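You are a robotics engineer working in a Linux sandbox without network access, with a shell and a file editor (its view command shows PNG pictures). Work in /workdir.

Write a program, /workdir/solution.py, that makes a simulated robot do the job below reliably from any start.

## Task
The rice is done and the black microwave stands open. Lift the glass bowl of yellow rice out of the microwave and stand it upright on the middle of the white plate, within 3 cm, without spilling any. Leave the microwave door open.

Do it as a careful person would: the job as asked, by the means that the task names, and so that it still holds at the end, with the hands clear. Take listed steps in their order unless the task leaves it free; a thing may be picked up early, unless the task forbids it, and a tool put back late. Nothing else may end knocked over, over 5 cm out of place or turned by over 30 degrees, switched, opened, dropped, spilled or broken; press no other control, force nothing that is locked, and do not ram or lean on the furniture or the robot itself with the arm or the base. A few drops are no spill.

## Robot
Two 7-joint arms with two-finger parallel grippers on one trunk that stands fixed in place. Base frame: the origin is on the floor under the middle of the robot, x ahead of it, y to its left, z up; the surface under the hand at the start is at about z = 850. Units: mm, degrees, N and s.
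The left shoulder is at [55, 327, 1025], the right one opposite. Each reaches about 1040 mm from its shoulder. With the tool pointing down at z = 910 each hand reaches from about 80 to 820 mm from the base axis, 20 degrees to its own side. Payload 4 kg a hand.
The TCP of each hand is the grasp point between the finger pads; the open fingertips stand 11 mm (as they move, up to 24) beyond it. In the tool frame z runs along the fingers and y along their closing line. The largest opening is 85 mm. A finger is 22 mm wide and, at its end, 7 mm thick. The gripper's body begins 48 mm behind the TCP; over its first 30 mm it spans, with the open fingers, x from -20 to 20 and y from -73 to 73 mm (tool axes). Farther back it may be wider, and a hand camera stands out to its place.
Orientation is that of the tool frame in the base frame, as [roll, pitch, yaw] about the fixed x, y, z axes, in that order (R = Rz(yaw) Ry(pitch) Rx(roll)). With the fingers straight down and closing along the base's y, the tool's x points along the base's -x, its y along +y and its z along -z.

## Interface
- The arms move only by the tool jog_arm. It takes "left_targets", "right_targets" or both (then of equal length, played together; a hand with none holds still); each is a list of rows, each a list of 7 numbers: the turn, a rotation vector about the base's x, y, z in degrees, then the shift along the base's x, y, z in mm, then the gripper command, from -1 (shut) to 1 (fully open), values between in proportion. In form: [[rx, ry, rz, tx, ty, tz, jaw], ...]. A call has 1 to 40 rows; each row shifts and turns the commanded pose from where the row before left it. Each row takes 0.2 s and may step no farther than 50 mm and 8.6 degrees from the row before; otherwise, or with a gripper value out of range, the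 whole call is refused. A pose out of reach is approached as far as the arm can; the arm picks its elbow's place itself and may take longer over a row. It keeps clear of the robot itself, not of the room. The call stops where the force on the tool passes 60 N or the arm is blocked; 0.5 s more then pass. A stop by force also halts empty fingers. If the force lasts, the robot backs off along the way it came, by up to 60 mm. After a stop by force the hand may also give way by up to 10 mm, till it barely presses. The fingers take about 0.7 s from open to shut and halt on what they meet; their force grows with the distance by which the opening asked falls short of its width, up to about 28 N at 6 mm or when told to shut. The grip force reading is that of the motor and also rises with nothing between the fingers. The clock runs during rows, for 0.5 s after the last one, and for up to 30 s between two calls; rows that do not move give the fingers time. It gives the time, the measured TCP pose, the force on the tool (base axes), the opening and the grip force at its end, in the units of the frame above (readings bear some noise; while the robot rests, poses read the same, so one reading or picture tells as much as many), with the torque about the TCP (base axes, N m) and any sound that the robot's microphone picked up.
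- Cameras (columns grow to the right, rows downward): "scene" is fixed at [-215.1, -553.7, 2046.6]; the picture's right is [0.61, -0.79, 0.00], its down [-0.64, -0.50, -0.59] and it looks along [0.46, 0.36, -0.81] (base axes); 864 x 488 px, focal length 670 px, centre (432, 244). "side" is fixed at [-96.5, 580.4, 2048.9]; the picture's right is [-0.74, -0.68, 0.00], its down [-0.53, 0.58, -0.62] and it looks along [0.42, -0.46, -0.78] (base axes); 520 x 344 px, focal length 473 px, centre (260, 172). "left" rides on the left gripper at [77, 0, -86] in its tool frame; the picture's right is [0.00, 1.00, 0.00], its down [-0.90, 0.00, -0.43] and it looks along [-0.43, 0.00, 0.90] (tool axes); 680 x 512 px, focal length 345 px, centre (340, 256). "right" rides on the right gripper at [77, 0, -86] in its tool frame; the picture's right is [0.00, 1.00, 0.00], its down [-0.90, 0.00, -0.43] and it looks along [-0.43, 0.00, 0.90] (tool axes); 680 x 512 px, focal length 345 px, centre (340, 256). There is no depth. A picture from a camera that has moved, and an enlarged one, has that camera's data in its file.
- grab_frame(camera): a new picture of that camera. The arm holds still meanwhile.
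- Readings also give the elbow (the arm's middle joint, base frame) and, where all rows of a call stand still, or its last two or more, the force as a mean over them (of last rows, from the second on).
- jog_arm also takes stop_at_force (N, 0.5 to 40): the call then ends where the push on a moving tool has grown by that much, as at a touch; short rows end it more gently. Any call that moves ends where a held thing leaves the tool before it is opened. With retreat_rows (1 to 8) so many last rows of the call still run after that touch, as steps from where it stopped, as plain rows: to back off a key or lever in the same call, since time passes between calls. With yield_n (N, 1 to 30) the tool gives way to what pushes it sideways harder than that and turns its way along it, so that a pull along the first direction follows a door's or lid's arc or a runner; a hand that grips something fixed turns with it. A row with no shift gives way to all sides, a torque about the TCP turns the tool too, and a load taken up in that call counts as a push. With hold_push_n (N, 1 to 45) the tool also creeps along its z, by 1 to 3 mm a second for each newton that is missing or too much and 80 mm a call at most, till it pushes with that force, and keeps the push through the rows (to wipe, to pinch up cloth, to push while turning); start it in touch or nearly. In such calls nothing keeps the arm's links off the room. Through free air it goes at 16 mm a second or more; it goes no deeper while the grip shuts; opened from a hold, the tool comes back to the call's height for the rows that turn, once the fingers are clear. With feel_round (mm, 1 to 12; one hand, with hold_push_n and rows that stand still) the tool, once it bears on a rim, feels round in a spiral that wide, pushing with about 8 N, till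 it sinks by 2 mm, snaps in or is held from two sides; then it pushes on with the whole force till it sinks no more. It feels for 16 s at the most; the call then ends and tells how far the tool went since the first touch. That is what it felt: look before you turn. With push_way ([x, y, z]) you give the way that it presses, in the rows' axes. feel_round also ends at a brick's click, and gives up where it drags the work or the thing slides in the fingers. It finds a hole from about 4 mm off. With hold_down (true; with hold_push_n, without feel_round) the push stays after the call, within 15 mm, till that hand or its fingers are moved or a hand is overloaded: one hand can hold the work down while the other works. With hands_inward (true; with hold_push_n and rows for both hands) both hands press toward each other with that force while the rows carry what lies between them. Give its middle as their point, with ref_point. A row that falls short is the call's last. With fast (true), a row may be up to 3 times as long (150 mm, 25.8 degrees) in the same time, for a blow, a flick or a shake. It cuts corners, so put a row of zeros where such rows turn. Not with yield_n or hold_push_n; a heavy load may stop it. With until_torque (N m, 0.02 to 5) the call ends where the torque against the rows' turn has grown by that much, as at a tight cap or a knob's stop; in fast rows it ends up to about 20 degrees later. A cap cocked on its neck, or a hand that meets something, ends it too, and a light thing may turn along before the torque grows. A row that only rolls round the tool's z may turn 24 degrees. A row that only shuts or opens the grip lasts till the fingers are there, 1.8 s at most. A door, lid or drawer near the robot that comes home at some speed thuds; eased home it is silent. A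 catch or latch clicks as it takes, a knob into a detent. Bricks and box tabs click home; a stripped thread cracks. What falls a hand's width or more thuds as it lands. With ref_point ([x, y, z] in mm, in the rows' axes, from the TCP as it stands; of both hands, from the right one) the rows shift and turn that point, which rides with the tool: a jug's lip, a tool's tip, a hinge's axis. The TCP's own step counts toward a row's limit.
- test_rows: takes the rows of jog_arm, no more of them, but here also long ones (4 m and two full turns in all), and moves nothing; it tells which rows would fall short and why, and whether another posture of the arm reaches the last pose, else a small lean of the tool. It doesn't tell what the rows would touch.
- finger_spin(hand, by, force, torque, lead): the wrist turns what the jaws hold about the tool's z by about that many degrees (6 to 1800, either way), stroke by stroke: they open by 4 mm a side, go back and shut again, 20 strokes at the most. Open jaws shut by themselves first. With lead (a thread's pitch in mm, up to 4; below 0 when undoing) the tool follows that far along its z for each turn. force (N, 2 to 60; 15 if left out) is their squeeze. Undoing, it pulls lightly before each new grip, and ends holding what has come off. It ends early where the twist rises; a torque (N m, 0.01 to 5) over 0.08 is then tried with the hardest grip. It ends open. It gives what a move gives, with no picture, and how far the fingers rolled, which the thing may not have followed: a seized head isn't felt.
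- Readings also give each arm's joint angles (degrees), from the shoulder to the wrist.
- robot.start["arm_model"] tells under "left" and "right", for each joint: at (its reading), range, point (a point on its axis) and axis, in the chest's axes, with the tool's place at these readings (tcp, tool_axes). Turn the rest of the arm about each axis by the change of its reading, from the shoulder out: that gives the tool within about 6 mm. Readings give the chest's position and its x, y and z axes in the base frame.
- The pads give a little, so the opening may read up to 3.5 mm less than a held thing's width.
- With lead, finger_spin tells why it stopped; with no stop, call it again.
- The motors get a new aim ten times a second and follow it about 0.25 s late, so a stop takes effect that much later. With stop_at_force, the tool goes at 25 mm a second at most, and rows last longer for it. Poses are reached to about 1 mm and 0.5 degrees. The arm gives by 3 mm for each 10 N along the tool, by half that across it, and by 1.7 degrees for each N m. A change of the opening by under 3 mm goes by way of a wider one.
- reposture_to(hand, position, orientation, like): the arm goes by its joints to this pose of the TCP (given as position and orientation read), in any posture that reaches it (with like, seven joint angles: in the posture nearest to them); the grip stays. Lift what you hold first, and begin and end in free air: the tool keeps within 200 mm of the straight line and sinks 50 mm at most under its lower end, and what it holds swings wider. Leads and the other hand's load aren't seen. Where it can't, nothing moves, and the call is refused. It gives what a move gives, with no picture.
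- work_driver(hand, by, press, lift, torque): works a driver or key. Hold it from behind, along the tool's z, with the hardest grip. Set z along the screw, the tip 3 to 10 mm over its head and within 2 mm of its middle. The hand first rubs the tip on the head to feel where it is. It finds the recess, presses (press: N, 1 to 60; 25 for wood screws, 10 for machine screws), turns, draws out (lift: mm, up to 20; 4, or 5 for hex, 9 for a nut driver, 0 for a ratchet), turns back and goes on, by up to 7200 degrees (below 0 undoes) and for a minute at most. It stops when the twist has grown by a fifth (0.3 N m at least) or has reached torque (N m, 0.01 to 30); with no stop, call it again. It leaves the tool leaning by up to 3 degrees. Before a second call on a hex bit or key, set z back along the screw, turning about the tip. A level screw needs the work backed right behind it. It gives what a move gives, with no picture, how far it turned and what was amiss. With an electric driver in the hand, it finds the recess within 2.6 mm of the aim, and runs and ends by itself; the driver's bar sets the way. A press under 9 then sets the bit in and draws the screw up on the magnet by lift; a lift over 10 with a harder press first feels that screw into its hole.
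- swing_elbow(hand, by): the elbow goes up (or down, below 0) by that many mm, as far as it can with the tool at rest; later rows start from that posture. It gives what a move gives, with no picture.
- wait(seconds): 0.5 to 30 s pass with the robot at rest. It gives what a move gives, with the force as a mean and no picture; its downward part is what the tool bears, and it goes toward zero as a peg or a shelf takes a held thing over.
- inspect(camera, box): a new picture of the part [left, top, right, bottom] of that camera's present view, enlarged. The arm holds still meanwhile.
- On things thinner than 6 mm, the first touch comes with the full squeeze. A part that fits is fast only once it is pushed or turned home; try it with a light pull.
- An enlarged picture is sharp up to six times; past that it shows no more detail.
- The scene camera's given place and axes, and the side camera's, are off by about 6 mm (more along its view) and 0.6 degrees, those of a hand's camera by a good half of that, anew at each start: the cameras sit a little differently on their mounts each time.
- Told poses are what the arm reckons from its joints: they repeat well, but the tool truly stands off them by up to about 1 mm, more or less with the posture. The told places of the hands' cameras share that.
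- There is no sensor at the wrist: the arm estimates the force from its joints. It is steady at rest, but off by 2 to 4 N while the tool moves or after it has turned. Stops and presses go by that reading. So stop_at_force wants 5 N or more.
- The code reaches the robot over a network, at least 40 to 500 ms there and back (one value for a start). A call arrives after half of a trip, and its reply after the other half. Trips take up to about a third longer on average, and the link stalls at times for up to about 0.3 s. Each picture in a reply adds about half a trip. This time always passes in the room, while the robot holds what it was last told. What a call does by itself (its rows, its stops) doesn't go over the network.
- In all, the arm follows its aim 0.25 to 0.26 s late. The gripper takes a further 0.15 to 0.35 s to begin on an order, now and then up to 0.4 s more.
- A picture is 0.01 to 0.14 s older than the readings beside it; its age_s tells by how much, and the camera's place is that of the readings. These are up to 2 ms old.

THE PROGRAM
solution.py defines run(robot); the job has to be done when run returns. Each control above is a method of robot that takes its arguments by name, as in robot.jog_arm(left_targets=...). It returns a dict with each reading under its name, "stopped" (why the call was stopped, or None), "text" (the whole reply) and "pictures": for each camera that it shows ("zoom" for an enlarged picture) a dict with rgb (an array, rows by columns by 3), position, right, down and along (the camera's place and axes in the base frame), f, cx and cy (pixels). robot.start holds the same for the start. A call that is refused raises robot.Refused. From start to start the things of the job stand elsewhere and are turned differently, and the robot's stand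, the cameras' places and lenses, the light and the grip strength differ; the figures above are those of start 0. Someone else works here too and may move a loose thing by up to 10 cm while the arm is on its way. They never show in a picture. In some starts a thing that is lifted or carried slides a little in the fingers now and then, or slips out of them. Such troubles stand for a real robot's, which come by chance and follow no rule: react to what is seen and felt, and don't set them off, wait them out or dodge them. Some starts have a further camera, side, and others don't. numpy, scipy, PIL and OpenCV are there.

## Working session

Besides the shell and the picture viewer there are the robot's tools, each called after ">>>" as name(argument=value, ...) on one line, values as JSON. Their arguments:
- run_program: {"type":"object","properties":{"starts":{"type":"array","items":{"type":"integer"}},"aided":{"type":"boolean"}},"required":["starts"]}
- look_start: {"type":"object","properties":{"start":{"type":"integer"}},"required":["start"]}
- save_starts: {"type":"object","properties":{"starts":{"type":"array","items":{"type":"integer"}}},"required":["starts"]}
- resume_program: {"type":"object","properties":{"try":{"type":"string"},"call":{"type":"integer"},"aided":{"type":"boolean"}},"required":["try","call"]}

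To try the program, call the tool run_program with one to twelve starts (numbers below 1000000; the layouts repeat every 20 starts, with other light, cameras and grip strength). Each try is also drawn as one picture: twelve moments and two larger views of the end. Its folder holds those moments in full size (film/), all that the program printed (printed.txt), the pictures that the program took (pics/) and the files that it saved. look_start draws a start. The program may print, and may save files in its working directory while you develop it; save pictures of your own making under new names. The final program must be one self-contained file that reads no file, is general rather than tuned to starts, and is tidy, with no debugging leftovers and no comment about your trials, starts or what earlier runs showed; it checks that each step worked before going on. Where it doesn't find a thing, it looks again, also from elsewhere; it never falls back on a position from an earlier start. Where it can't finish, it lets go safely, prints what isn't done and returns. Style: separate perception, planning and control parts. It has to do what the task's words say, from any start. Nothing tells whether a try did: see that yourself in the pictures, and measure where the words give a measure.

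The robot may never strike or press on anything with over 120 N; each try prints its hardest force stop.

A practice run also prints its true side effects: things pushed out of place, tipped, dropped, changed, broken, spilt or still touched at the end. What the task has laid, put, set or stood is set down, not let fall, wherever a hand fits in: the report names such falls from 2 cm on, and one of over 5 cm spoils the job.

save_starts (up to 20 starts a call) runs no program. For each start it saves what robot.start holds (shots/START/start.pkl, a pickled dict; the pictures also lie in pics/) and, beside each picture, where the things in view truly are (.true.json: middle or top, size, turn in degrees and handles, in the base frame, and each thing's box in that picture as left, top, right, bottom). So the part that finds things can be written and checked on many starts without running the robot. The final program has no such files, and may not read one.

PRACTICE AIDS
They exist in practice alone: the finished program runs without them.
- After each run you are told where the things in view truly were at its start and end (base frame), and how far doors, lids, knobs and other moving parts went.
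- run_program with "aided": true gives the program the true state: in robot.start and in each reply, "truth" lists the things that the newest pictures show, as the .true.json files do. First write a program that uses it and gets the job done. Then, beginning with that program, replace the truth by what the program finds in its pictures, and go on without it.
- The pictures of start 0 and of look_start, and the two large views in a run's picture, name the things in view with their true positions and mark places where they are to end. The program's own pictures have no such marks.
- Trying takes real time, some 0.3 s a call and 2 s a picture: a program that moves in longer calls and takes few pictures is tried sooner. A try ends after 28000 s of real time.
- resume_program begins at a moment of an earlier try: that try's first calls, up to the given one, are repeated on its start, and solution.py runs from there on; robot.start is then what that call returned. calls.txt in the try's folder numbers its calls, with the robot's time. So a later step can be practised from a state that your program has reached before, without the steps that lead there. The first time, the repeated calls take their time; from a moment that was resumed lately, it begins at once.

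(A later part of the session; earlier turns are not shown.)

```bash
cd /workdir; ls dev/src; wc -l dev/src/*.py; cat dev/src/a_head.py dev/src/b_see.py
```

```text
a_head.py
b_see.py
c_plan.py
c_plan2.py
d_control.py
e_job.py
x_collect.py
x_drop.py
x_log.py
x_probe.py
x_resume.py
  103 dev/src/a_head.py
  282 dev/src/b_see.py
  199 dev/src/c_plan.py
  273 dev/src/c_plan2.py
   81 dev/src/d_control.py
  216 dev/src/e_job.py
   59 dev/src/x_collect.py
   28 dev/src/x_drop.py
   36 dev/src/x_log.py
   13 dev/src/x_probe.py
   15 dev/src/x_resume.py
 1305 total
"""Take the glass bowl of rice out of the open microwave and stand it on the plate.

The bowl is wider than the gripper, so the left hand pinches its wall, one finger inside
and one outside. The right hand only serves as a camera that watches the plate.
Units: mm, degrees, N; base frame unless said otherwise.
"""
import contextlib
import itertools

import cv2
import numpy as np
from scipy import ndimage, optimize
from scipy.spatial.transform import Rotation

# ======================================================================================
# Sizes of the things, and small geometry helpers
# ======================================================================================

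COUNTER_Z = 850.0
TURNTABLE_Z = 908.0
DOOR_TOP_Z = 1130.0

PLATE_RADIUS = 99.5
PLATE_RIM_Z = COUNTER_Z + 20
PLATE_WELL_Z = COUNTER_Z + 6

BOWL_HEIGHT = 57.0
BOWL_WALL_RADIUS = 58.0         # middle of the wall, at the rim
BOWL_RADIUS = 62.0              # over the rolled lip
RICE_HEIGHT = 11.0              # middle of the heap above the bowl's foot
RICE_RADIUS = 40.2

PAD_TIP, PAD_HALF_WIDTH, PAD_LENGTH = 23.0, 11.0, 38.0
FULL_GAP = 85.0
HAND_CAMERA = np.array([77.0, 0.0, -86.0])      # place and right, down, along in the tool frame
HAND_CAMERA_AXES = np.array([(0, 1, 0), (-0.9028, 0, -0.4301), (-0.4301, 0, 0.9028)])

UP = np.array([0.0, 0.0, 1.0])
TOOL_DOWN = np.diag([-1.0, 1.0, -1.0])


def unit(v):
    return v / np.linalg.norm(v, axis=-1, keepdims=True)


def turn(axis, degrees):
    """Rotation matrix about a unit axis."""
    x, y, z = axis
    cross = np.array([[0, -z, y], [z, 0, -x], [-y, x, 0]])
    angle = np.radians(degrees)
    return np.eye(3) + np.sin(angle) * cross + (1 - np.cos(angle)) * cross @ cross


def turn_between(start, end):
    """Rotation vector, in degrees, from one orientation to another."""
    return Rotation.from_matrix(end @ start.T).as_rotvec(degrees=True)


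def level(heading):
    """Horizontal unit vector with this heading."""
    return np.array([np.cos(np.radians(heading)), np.sin(np.radians(heading)), 0.0])


def bearing(v):
    return float(np.degrees(np.arctan2(v[1], v[0])))


def at_height(p, z):
    return np.array([p[0], p[1], z], float)


def flat_distance(a, b):
    return float(np.hypot(a[0] - b[0], a[1] - b[1]))


def pointing(heading, dip):
    """Tool orientation that points along a heading, dipped, with the camera underneath."""
    return turn(UP, heading) @ turn((0, 1, 0), dip - 90) @ TOOL_DOWN


def between(start, end, step, step_turn):
    """Evenly spaced poses (position, orientation) after start, up to and with end."""
    shift, spin = end[0] - start[0], turn_between(start[1], end[1])
    count = int(np.ceil(max(np.linalg.norm(shift) / step, np.linalg.norm(spin) / step_turn, 1)))
    return [(start[0] + part * shift,
             Rotation.from_rotvec(part * spin, degrees=True).as_matrix() @ start[1])
            for part in np.arange(1, count + 1) / count]


class Frame:
    """A place on the floor plan with a heading; heights are those of the base frame."""

    def __init__(self, x, y, heading=0.0):
        self.origin = np.array([x, y, 0.0])
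        self.heading = float(heading)
        self.axes = turn(UP, heading)

    def to_base(self, points):
        return np.asarray(points, float) @ self.axes.T + self.origin

    def from_base(self, points):
        return (np.asarray(points, float) - self.origin) @ self.axes


# ======================================================================================
# Perception: the microwave, the rice bowl and the plate in pictures
# ======================================================================================

class Picture:
    """A picture with its camera.

    A hand's camera also has its shift on the mount, and the gap of the fingers before it.
    """

    def __init__(self, data, gap=None, shift=np.zeros(3)):
        self.rgb = np.asarray(data["rgb"], np.uint8)
        self.axes = np.array([data["right"], data["down"], data["along"]], float)
        self.position = data["position"] + self.axes.T @ HAND_CAMERA_AXES @ shift
        self.f = float(data["f"])
        self.centre = np.array([data["cx"], data["cy"]], float) - 0.5
        self.clear = np.zeros(self.rgb.shape[:2], np.uint8)
        self.clear[3:-3, 3:-3] = 1
        self.gradients = {}
        if gap is not None:
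            self.hide_fingers(gap, HAND_CAMERA + shift)

    def hide_fingers(self, gap, camera):
        tip = PAD_TIP + 2 - 0.0018 * gap ** 2
        finger = [(x, gap / 2 + y, z) for x in (-14, 14)
                  for y, z in ((-3, tip), (11, tip), (-3, tip - 42), (27, tip - 45))]
        links = [(x, y, z) for x in (-21, 21)
                 for y, z in ((gap / 2 + 2, tip - 42), (gap / 2 + 30, tip - 42), (80, -62), (5, -62))]
        palm = [(x, y, z) for x in (-35, 35) for y in (0, 45) for z in (-55, -70)]
        for part, side in itertools.product((finger, links, palm), (-1, 1)):
            local = (np.array(part) * (1, side, 1) - camera) @ HAND_CAMERA_AXES.T
            corners = self.centre + self.f * local[:, :2] / local[:, 2:]
            cv2.fillConvexPoly(self.clear, cv2.convexHull(corners.astype(np.int32)), 0)

    def project(self, points):
        """Pixels of points; those behind the camera land far outside the picture."""
        local = (points - self.position) @ self.axes.T
        return self.centre + self.f * local[..., :2] / np.maximum(local[..., 2:], 1e-3)

    def rays(self, pixels):
        flat = (np.asarray(pixels, float) - self.centre) / self.f
        return unit(np.concatenate([flat, np.ones_like(flat[..., :1])], axis=-1) @ self.axes)

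    def gradient(self, blur):
        """Slopes of the three colours' logarithms, so that dim and bright edges count alike."""
        if blur not in self.gradients:
            smooth = cv2.GaussianBlur(np.log(self.rgb.astype(np.float32) + 25), (0, 0), blur)
            self.gradients[blur] = [cv2.Sobel(smooth, -1, *way, scale=blur / 8) for way in ((1, 0), (0, 1))]
        return self.gradients[blur]

    def edges(self, points, tangents, sided, blur):
        """How clearly (0 to 1) an edge runs through each point along its tangent; NaN if hidden.

        Points come as rows of guesses. Where sided, the edge's left has to be the brighter side.
        """
        pixels = self.project(points)
        along = unit(self.project(points + tangents) - pixels + 1e-9)[..., None]
        maps = np.clip(pixels, -9, 9999).astype(np.float32)
        slope_x, slope_y = (cv2.remap(g, maps, None, cv2.INTER_LINEAR) for g in self.gradient(blur))
        across = slope_x * along[..., 1, :] - slope_y * along[..., 0, :]
        lengthwise = slope_x * along[..., 0, :] + slope_y * along[..., 1, :]
        size = np.where(sided, across.mean(axis=-1), np.sqrt((across ** 2).mean(axis=-1)))
        size = np.maximum(size - np.sqrt((lengthwise ** 2).mean(axis=-1)), 0)
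        visible = cv2.remap(self.clear, maps, None, cv2.INTER_NEAREST) > 0
        return np.where(visible, size / (size + 0.03), np.nan)


class Outline:
    """Known edges of a thing that stands level, to be fitted to pictures.

    A guess is x, y, a rise (which takes up a camera's error in pitch) and a heading.
    """

    UNSEEN = 0.15               # what a hidden piece of edge counts

    def __init__(self, strokes, freedom):
        self.freedom = freedom
        self.points = np.vstack([(line[1:] + line[:-1]) / 2 for line, _ in strokes])
        self.tangents = np.vstack([unit(np.diff(line, axis=0)) for line, _ in strokes])
        self.sided = np.concatenate([[sided] * (len(line) - 1) for line, sided in strokes])

    def edges(self, pictures, guesses, blur):
        axes = Rotation.from_euler("z", guesses[:, 3:], True).as_matrix().transpose(0, 2, 1)
        points = self.points @ axes + guesses[:, None, :3]
        return np.hstack([picture.edges(points, self.tangents @ axes, self.sided, blur)
                          for picture in pictures])

    def scores(self, pictures, guesses, blur):
        return np.nan_to_num(self.edges(pictures, guesses, blur), nan=self.UNSEEN).mean(axis=1)

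    def refine(self, pictures, guess):
        offsets = np.array(list(itertools.product(*[(0, -f, f) if f else (0,) for f in self.freedom])))
        for step, blur in ((4, 3.0), (2, 2.0), (1, 1.2), (0.5, 1.2)):
            for _ in range(8):
                guesses = guess + step * offsets
                best = guesses[self.scores(pictures, guesses, blur).argmax()]
                if np.allclose(best, guess):
                    break
                guess = best
        return guess

    def fit(self, pictures, guesses):
        """Best place near any of the guesses, how clear its edges are, and the share in view."""
        scores = np.concatenate([self.scores(pictures, part, 4.0)
                                 for part in np.array_split(guesses, len(guesses) // 1000 + 1)])
        found = []
        for _ in range(5):
            start = guesses[scores.argmax()]
            found.append(self.refine(pictures, start))
            scores[np.linalg.norm((guesses - start)[:, :3], axis=1) < 15 * self.freedom[0]] = 0
        found = np.array(found)
        best = found[self.scores(pictures, found, 1.2).argmax()]
        edges = self.edges(pictures, best[None], 1.2)
        seen = np.isfinite(edges)
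        return best, float(edges[seen].sum() / max(seen.sum(), 1)), float(seen.mean())


def stroke(corners, sided=False, spacing=10.0):
    pieces = [np.linspace(a, b, int(np.linalg.norm(np.subtract(b, a)) / spacing) + 1, endpoint=False)
              for a, b in zip(corners, corners[1:])]
    return np.vstack(pieces + [corners[-1]]), sided


def circle(radius, z, count):
    return np.array([at_height(radius * level(a), z) for a in np.linspace(0, 360, count + 1)]), False


def grid(xs, ys, rises=(0,), headings=(0,)):
    return np.array(list(itertools.product(xs, ys, rises, headings)), float)


MICROWAVE_OUTLINE = Outline([
    stroke([(-161, 168, 892), (-161, -170, 892), (-161, -170, 1099), (-161, 168, 1099),
            (-161, 168, 892)]),                                                      # mouth
    stroke([(-161, 106, 1102.5), (-161, -85, 1102.5), (-161, -85, 1123), (-161, 106, 1123),
            (-161, 106, 1102.5)], sided=True),                                       # warning label
    stroke([(-161, -210, 863.5), (-161, 190, 863.5)], sided=True),                   # lower edge
    stroke([(-161, 195, 1120), (-161, 195, 870)], sided=True),                       # hinge side
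    stroke([(155, 168, 1040), (155, 168, 930)]),                                     # far corner
    circle(144, 917, 50)], freedom=(1, 1, 0.4, 0.2))
PLATE_OUTLINE = Outline([circle(PLATE_RADIUS, PLATE_RIM_Z, 90)], freedom=(1, 1, 0, 0))
FINGER_OUTLINE = Outline(                       # the wide open pads, in the tool frame
    [stroke([(x, side * y, z) for x, y, z in corners], spacing=1.5) for side in (-1, 1) for corners in (
        [(11.4, 44.2, 8.5), (11.4, 49.2, 8.5), (11.4, 49.2, -26.5), (11.4, 44.2, -26.5), (11.4, 44.2, 8.5)],
        [(9.4, 42, 8.5), (-7.6, 42, 8.5)], [(-9.6, 42, 5.5), (-9.6, 42, -26.5)])],
    freedom=(0.25, 0.25, 0.25, 0))


def find_camera_shift(data):
    """How far a hand's camera sits off its told place, from where it shows the open fingers."""
    picture = Picture({**data, "position": HAND_CAMERA, **dict(zip(("right", "down", "along"), HAND_CAMERA_AXES))})
    steps = np.arange(-12, 12.1, 2)
    guess, clarity, _ = FINGER_OUTLINE.fit([picture], grid(steps, steps, steps))
    return -guess[:3] if clarity > 0.5 else np.zeros(3)


def find_microwave(pictures):
    """Frame at the middle of the turntable, x into the cavity; None if it doesn't show."""
    guesses = grid(np.arange(560, 1060, 12), np.arange(-60, 500, 10), headings=(-12, -6, 0, 6, 12))
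    (x, y, _, heading), clarity, share = MICROWAVE_OUTLINE.fit(pictures, guesses)
    return Frame(x, y, heading) if clarity > 0.45 and share > 0.4 else None


def find_plate(picture, near, reach):
    """Middle of the plate within reach of a place, and the share of its rim in view; or None."""
    steps = np.arange(-reach, reach + 1, 6.0)
    (x, y, _, _), clarity, share = PLATE_OUTLINE.fit([picture], grid(near[0] + steps, near[1] + steps))
    return (np.array([x, y, PLATE_WELL_Z]), share) if clarity > 0.5 and share > 0.5 else None


class Rice:
    """A patch of rice in a picture: the way to its middle, and how far away its width puts it."""

    def __init__(self, picture, patch):
        rows, columns = np.nonzero(patch)
        rays = picture.rays(np.c_[columns, rows])
        self.camera, self.pixel = picture.position, 1 / picture.f
        self.area = len(rows)
        self.whole = not (cv2.dilate(patch, np.ones((5, 5), np.uint8)) > picture.clear).any()
        middle = unit(rays.mean(axis=0))
        left = unit(np.cross(UP, middle))
        angles = np.arcsin(rays @ left)
        self.way = unit(middle + left * (angles.max() + angles.min()) / 2)
        self.distance = RICE_RADIUS / np.sin((np.ptp(angles) + self.pixel) / 2)

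    def misfit(self, foot):
        """Sideways, upward and lengthwise deviation from a bowl's place, in usual errors."""
        offset = foot + RICE_HEIGHT * UP - self.camera
        left = unit(np.cross(UP, self.way))
        distance = np.linalg.norm(offset)
        across = 2 + 0.006 * distance
        lengthwise = 1 + 0.01 * distance + 2 * self.pixel * distance ** 2 / (2 * RICE_RADIUS)
        return np.array([offset @ left / across, offset @ np.cross(self.way, left) / (across + 1),
                         (distance - self.distance) / lengthwise / (1 if self.whole else 20)])

    def foot(self, z):
        """The place of a bowl that stands at this height, and how badly it fits."""
        fit = optimize.least_squares(lambda xy: self.misfit(at_height(xy, z)),
                                     (self.camera + self.distance * self.way)[:2])
        return at_height(fit.x, z), float(np.linalg.norm(fit.fun))

    def sag(self, foot):
        """How much lower than at this place a bowl hangs that is seen from the side."""
        run = flat_distance(foot, self.camera) / np.hypot(*self.way[:2])
        return float(foot[2] + RICE_HEIGHT - self.camera[2] - run * self.way[2])


SQUARE = np.ones((3, 3), bool)


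def rice_patches(picture):
    """Grainy, deep yellow patches, the largest first."""
    red, green, blue = cv2.split(cv2.GaussianBlur(picture.rgb.astype(np.float32), (0, 0), 0.9))
    yellowness = (0.35 * red + 0.65 * green - blue) / (0.35 * red + 0.65 * green + 10)
    warm = (green < 1.03 * red) & (green > 0.4 * red) & (picture.clear > 0)
    shade = np.log(green + 10)
    grain = cv2.blur(np.abs(shade - cv2.GaussianBlur(shade, (0, 0), 2.5)), (5, 5))
    labels, _ = ndimage.label(ndimage.binary_opening(warm & (yellowness > 0.5) & (grain > 0.03), SQUARE))
    sizes = np.bincount(labels.ravel())[1:]
    patches, taken = [], np.zeros(labels.shape, bool)
    for index in np.argsort(-sizes)[:6]:
        patch = labels == index + 1
        if sizes[index] < 40 or (patch & taken).any():
            continue
        for _ in range(4):
            patch = grown(patch, yellowness, warm & (grain > 0.015))
        taken |= patch
        if np.median(grain[patch]) > 0.035:
            patches.append(Rice(picture, patch.astype(np.uint8)))
    return sorted(patches, key=lambda rice: -rice.area)


def grown(patch, yellowness, warm):
    """A patch with the paler rice round it, also where the bowl's rim runs between them."""
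    away = cv2.distanceTransform(np.uint8(~patch), cv2.DIST_L2, 5) / np.sqrt(patch.sum())
    around = np.median(yellowness[(away > 0.5) & (away < 1.2)])
    least = around + 0.46 * (np.median(yellowness[patch]) - around)
    yellow = warm & (yellowness > least) & (away < 1.5)
    labels, _ = ndimage.label(ndimage.binary_opening(ndimage.binary_closing(yellow, SQUARE), SQUARE) | patch)
    sizes = np.bincount(labels.ravel())
    near = [label for label in np.unique(labels[away < 0.2]) if label and sizes[label] > 0.1 * patch.sum()]
    parts = np.isin(labels, near)
    if len(near) == 1:
        return ndimage.binary_fill_holes(parts)
    parts = np.uint8(parts)
    return cv2.fillConvexPoly(parts, cv2.convexHull(cv2.findNonZero(parts)), 1) > 0


def find_rim(picture, near):
    """Foot of the bowl from both edges of its rolled rim, seen from above; None if unclear."""
    line = circle(BOWL_WALL_RADIUS + 0.5, BOWL_HEIGHT - 2, 72)[0]
    aside = 2 * unit(np.cross(np.cross(UP, line), near + line - picture.position))
    outline = Outline([(line + aside, False), (line - aside, False)], freedom=(0.5, 0.5, 0, 0))
    steps = np.arange(-14, 15, 2.0)
    guess, clarity, share = outline.fit([picture], grid(near[0] + steps, near[1] + steps, near[2:]))
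    return guess[:3] if clarity > 0.33 and share > 0.6 else None


def find_bowl(picture, kitchen, plate):
    """Foot of the bowl where it stands on the turntable, the counter or the plate; or None.

    From the side the rice tells the place. From above the rim may cut across the rice, and
    is itself the better mark.
    """
    for rice in rice_patches(picture):
        fits = [rice.foot(z) for z in (TURNTABLE_Z, COUNTER_Z, PLATE_WELL_Z)]
        fits = [(foot, misfit) for foot, misfit in fits if kitchen.support(foot, plate) == foot[2]]
        foot, misfit = min(fits, key=lambda fit: fit[1], default=(None, np.inf))
        by_rim = find_rim(picture, foot) if rice.way[2] < -0.34 and misfit < 6 else None
        if by_rim is not None:
            return by_rim
        if rice.whole and misfit < 4:
            return foot
    return None


def find_held_rice(picture, foot):
    """The rice of a bowl that is expected at this place; None if it isn't about there."""
    way = unit(foot + RICE_HEIGHT * UP - picture.position)
    reach = 35 / np.linalg.norm(foot - picture.position)
    return next((rice for rice in rice_patches(picture) if np.linalg.norm(rice.way - way) < reach), None)
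```

```bash
cd /workdir; cat dev/src/d_control.py dev/src/e_job.py
```

```text
# ======================================================================================
# Control: moving the arms and taking pictures
# ======================================================================================

class Trouble(Exception):
    """A step has failed in a way that the job cannot go on from."""


class Body:
    """The robot's controls, and its latest readings."""

    def __init__(self, robot):
        self.robot = robot
        self.reading = robot.start
        self.jaw = {"left": 1.0, "right": 1.0}
        self.camera_shift = {}

    def pose(self, side):
        rotation = Rotation.from_euler("xyz", self.reading[side + "_orientation"], True)
        return np.array(self.reading[side + "_position"]), rotation.as_matrix()

    def joints(self):
        return {side: np.array(self.reading[side + "_joint angles"]) for side in self.jaw}

    def gap(self, side="left"):
        return self.reading[side + "_finger_gap"]

    def picture(self, camera):
        data = self.robot.grab_frame(camera=camera)["pictures"][camera]
        if camera not in self.jaw:
            return Picture(data)
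        if camera not in self.camera_shift and self.gap(camera) > FULL_GAP - 1:
            self.camera_shift[camera] = find_camera_shift(data)
        return Picture(data, self.gap(camera), self.camera_shift.get(camera, np.zeros(3)))

    def play(self, side, rows, **options):
        """Sends rows; tells whether all of them ran."""
        for first in range(0, len(rows), 40):
            self.reading = self.robot.jog_arm(**{side + "_targets": rows[first:first + 40]}, **options)
            if self.reading["stopped"]:
                return False
        return True

    def move(self, side, path, step=30.0, step_turn=5.0, **options):
        """Moves a hand through poses; tells whether it came to the last one."""
        rows, last = [], self.pose(side)
        for pose in path:
            for target in between(last, pose, step, step_turn):
                rows.append([*turn_between(last[1], target[1]).tolist(),
                             *(target[0] - last[0]).tolist(), self.jaw[side]])
                last = target
        return self.play(side, rows, **options) and self.is_at(side, last)

    def is_at(self, side, pose):
        position, rotation = self.pose(side)
        return (np.linalg.norm(position - pose[0]) < 6
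                and np.linalg.norm(turn_between(rotation, pose[1])) < 3)

    def set_gap(self, side, gap):
        self.jaw[side] = 2 * gap / FULL_GAP - 1
        self.play(side, [[0.0] * 6 + [self.jaw[side]]] * 4)

    def follow_postures(self, side, model, postures):
        """Moves an arm by its joints, in stretches short enough to keep to the postures."""
        last = postures[0]
        for index, posture in enumerate(postures, 1):
            far = np.abs(posture - last) >= (18, 12, 18, 15, 25, 25, 45)
            if not far.any() and index < len(postures):
                continue
            position, rotation = model.pose(posture)
            try:
                self.reading = self.robot.reposture_to(
                    hand=side, position=position.tolist(), like=posture.tolist(),
                    orientation=Rotation.from_matrix(rotation).as_euler("xyz", True).tolist())
            except self.robot.Refused:
                continue
            if self.reading["stopped"]:
                return False
            last = posture
        return self.is_at(side, model.pose(postures[-1]))


class Job:
    """The steps of the task. Each one checks its result, and the next looks afresh."""

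    ATTEMPTS = 14
    CENTRED = 14.0              # measured distance from the plate's middle that is accepted

    def __init__(self, robot):
        self.body = Body(robot)
        self.models = {side: ArmModel(robot.start, side) for side in ("left", "right")}
        self.kitchen = self.planner = self.plate = self.pick = None
        self.grip = None        # how the hand holds the bowl, while it does
        self.firm_gap = 0.0     # the fingers' gap when they took it
        self.sag = 0.0          # how far it has slid down since

    def run(self):
        self.get_ready()
        self.survey_microwave()
        self.search_plate()
        self.body.set_gap("left", Planner.OPEN_GAP)
        expected = at_height(self.kitchen.frame.origin, TURNTABLE_Z)
        for _ in range(self.ATTEMPTS):
            self.watch_plate()
            expected = self.search_bowl(expected)
            if flat_distance(expected, self.plate) < self.CENTRED:
                return flat_distance(expected, self.plate)
            if self.pick_up(expected):
                self.carry()
                expected = self.let_go()
        raise Trouble("the bowl would not stay in the fingers or in place")

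    # ---- looking ---------------------------------------------------------------------

    def get_ready(self):
        for side in ("right", "left"):
            postures = plan_getting_ready(self.models[side], self.body.joints()[side], side)
            if not self.body.follow_postures(side, self.models[side], postures):
                raise Trouble(f"the {side} arm did not reach its first view")

    def survey_microwave(self):
        pictures = [self.body.picture("left")]
        for lookout in LOOKOUTS:
            self.go("left", [lookout])
            pictures.append(self.body.picture("left"))
            frame = find_microwave(pictures[-2:]) or find_microwave(pictures[-1:])
            if frame:
                self.kitchen = Kitchen(frame)
                self.planner = Planner(self.models, self.kitchen)
                return
        raise Trouble("the microwave was not found")

    def search_plate(self):
        """Looks over the counter until the plate shows, and aims the right camera at it."""
        spots = [(-310, -540), (-300, -740), (-320, -380), (-120, -600), (-310, -540)]
        for spot in self.kitchen.frame.to_base([(x, y, PLATE_RIM_Z) for x, y in spots]):
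            way = self.planner.counter_view("right", self.body.joints(), spot)
            if way:
                self.go("right", way)
            for camera in ("right", "scene"):
                seen = find_plate(self.body.picture(camera), spot, 240)
                if seen and self.aim_at_plate(seen[0]):
                    return
        raise Trouble("the plate was not found")

    def aim_at_plate(self, place_seen):
        way = self.planner.plate_view(self.body.joints(), place_seen)
        if way:
            self.go("right", way)
        seen = find_plate(self.body.picture("right"), place_seen, 120)
        if seen is None or seen[1] < 0.8:
            return False
        self.plate = seen[0]
        return True

    def watch_plate(self):
        """Brings the plate's place up to date; tells whether it is still where it was."""
        picture, before = self.body.picture("right"), self.plate
        seen = find_plate(picture, before, 12) or find_plate(picture, before, 150)
        if seen and flat_distance(seen[0], before) < 20:
            self.plate = seen[0]
        elif not (seen and self.aim_at_plate(seen[0])):
            self.search_plate()
        return flat_distance(self.plate, before) < 8

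    def see_bowl(self, camera):
        return find_bowl(self.body.picture(camera), self.kitchen, self.plate)

    def search_bowl(self, expected):
        """The bowl's foot: from where the hands are, else from views of the likely places."""
        over_plate = flat_distance(expected, self.plate) < PLATE_RADIUS
        for camera in ("right", "left") if over_plate else ("left", "right"):
            foot = self.see_bowl(camera)
            if foot is not None:
                return foot
        spots = [(-280, -60, COUNTER_Z), (0, 0, TURNTABLE_Z), (-320, -300, COUNTER_Z)]
        for spot in [expected, *self.kitchen.frame.to_base(spots), self.plate]:
            way = self.planner.bowl_view(self.body.joints(), spot)
            if way:
                self.go("left", way)
                foot = self.see_bowl("left")
                if foot is not None:
                    return foot
        raise Trouble("the bowl was not found standing upright")

    # ---- handling --------------------------------------------------------------------

    def go(self, side, way):
        if not self.body.move(side, way):
            raise Trouble(f"the {side} arm was held up on its way")

    def pick_up(self, foot):
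        """Closes in on the bowl, looking again at each stop, and pinches its wall."""
        pick = self.planner.pick(self.body.joints(), foot, self.plate)
        if pick is None:
            raise Trouble("the hand has no room to take the bowl")
        self.go("left", pick.lead_in + pick.approach[:1])
        for stage, leeway in enumerate((40, 20, 8)):
            seen = self.see_bowl("left")
            if seen is None or np.linalg.norm(seen - pick.foot) > leeway:
                self.go("left", (pick.approach + pick.entry)[:stage][::-1])
                return False
            pick = pick.moved_to(self.kitchen, seen)
            if stage == 0:
                arrived = self.body.move("left", pick.approach, step=20)
            else:
                way = pick.entry[:1] if stage == 1 else pick.entry
                arrived = self.body.move("left", way, step=8, step_turn=2, stop_at_force=10)
            if not arrived:
                self.go("left", (pick.approach + pick.entry)[:stage + 1][::-1])
                return False
        self.body.set_gap("left", 17)
        self.body.set_gap("left", 0)
        self.grip, self.firm_gap, self.sag = pick.grip, self.body.gap(), 0.0
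        if not 4 < self.firm_gap < 12:
            self.body.set_gap("left", Planner.OPEN_GAP)
            self.withdraw()
            return False
        self.pick = pick
        return True

    def holds_firmly(self):
        """Whether the bowl still hangs as it was taken; notes how far it has slid."""
        if self.body.gap() < 2:
            return False
        foot = self.grip.foot(self.body.pose("left"))
        rice = find_held_rice(self.body.picture("left"), foot)
        if rice:
            self.sag = max(rice.sag(foot), 0.0)
        return self.sag < self.grip.depth - 14 and self.body.gap() > self.firm_gap - self.grip.depth / 15

    def carry(self):
        """Takes the bowl toward the plate, as far as the grip stays sound."""
        for way, step in ((self.pick.lift, 6), (self.pick.exit, 20 if self.pick.draws else 30)):
            if way and not (self.body.move("left", way, step, 6) and self.holds_firmly()):
                return
        if self.pick.draws:
            return
        way = None
        for _ in range(20):
            if not self.watch_plate() or way is None:
                way = self.planner.carry(self.body.joints(), self.grip, self.plate)
            if not way:
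                break
            count = len(way) if len(way) <= 7 else min(4, len(way) - 7)    # no halt over the plate's rim
            leg, way = way[:count], way[count:]
            if not self.body.move("left", [(p + self.sag * UP, r) for p, r in leg], 20, 3):
                return
            foot = self.grip.foot(self.body.pose("left"))
            if not self.holds_firmly() and flat_distance(foot, self.plate) > PLATE_RADIUS + BOWL_RADIUS:
                return
        if way is not None:
            self.centre_over_plate()

    def centre_over_plate(self):
        position, rotation = self.body.pose("left")
        foot = self.grip.foot((position, rotation)) - self.sag * UP
        rice = find_held_rice(self.body.picture("right"), foot)
        if rice and rice.whole:
            foot = rice.foot(foot[2])[0]
        self.body.move("left", [(position + at_height(self.plate - foot, 0), rotation)], 10)

    def let_go(self):
        """Lowers the bowl till it stands, opens and withdraws; tells where it should be."""
        position, rotation = self.body.pose("left")
        foot = self.grip.foot((position, rotation))
        support = self.kitchen.support(foot, self.plate) or COUNTER_Z
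        if self.body.gap() > 2:
            standing = position[2] - (foot[2] - self.sag - support)
            if position[2] > standing + 16:
                self.body.move("left", [(at_height(position, standing + 12), rotation)], 8)
            for _ in range(3):
                self.body.move("left", [(at_height(position, standing - 10), rotation)], 2, stop_at_force=6)
                if self.body.pose("left")[0][2] < standing + 4:
                    break
            self.body.set_gap("left", Planner.OPEN_GAP)
        self.withdraw()
        self.body.set_gap("left", Planner.OPEN_GAP)
        return at_height(foot, support)

    def withdraw(self):
        grip, self.grip = self.grip, None
        way = self.planner.withdrawal(self.body.joints(), grip)
        if not self.body.move("left", way, step=14, step_turn=3):
            raise Trouble("the hand was held up as it left the bowl")


def run(robot):
    job = Job(robot)
    try:
        print(f"Done: the bowl stands on the plate, {job.run():.0f} mm from its middle.")
    except (Trouble, robot.Refused) as trouble:
        print(f"Not done: the bowl does not stand on the middle of the plate ({trouble}).")
        if job.grip:
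            with contextlib.suppress(Trouble, robot.Refused):
                job.let_go()
```

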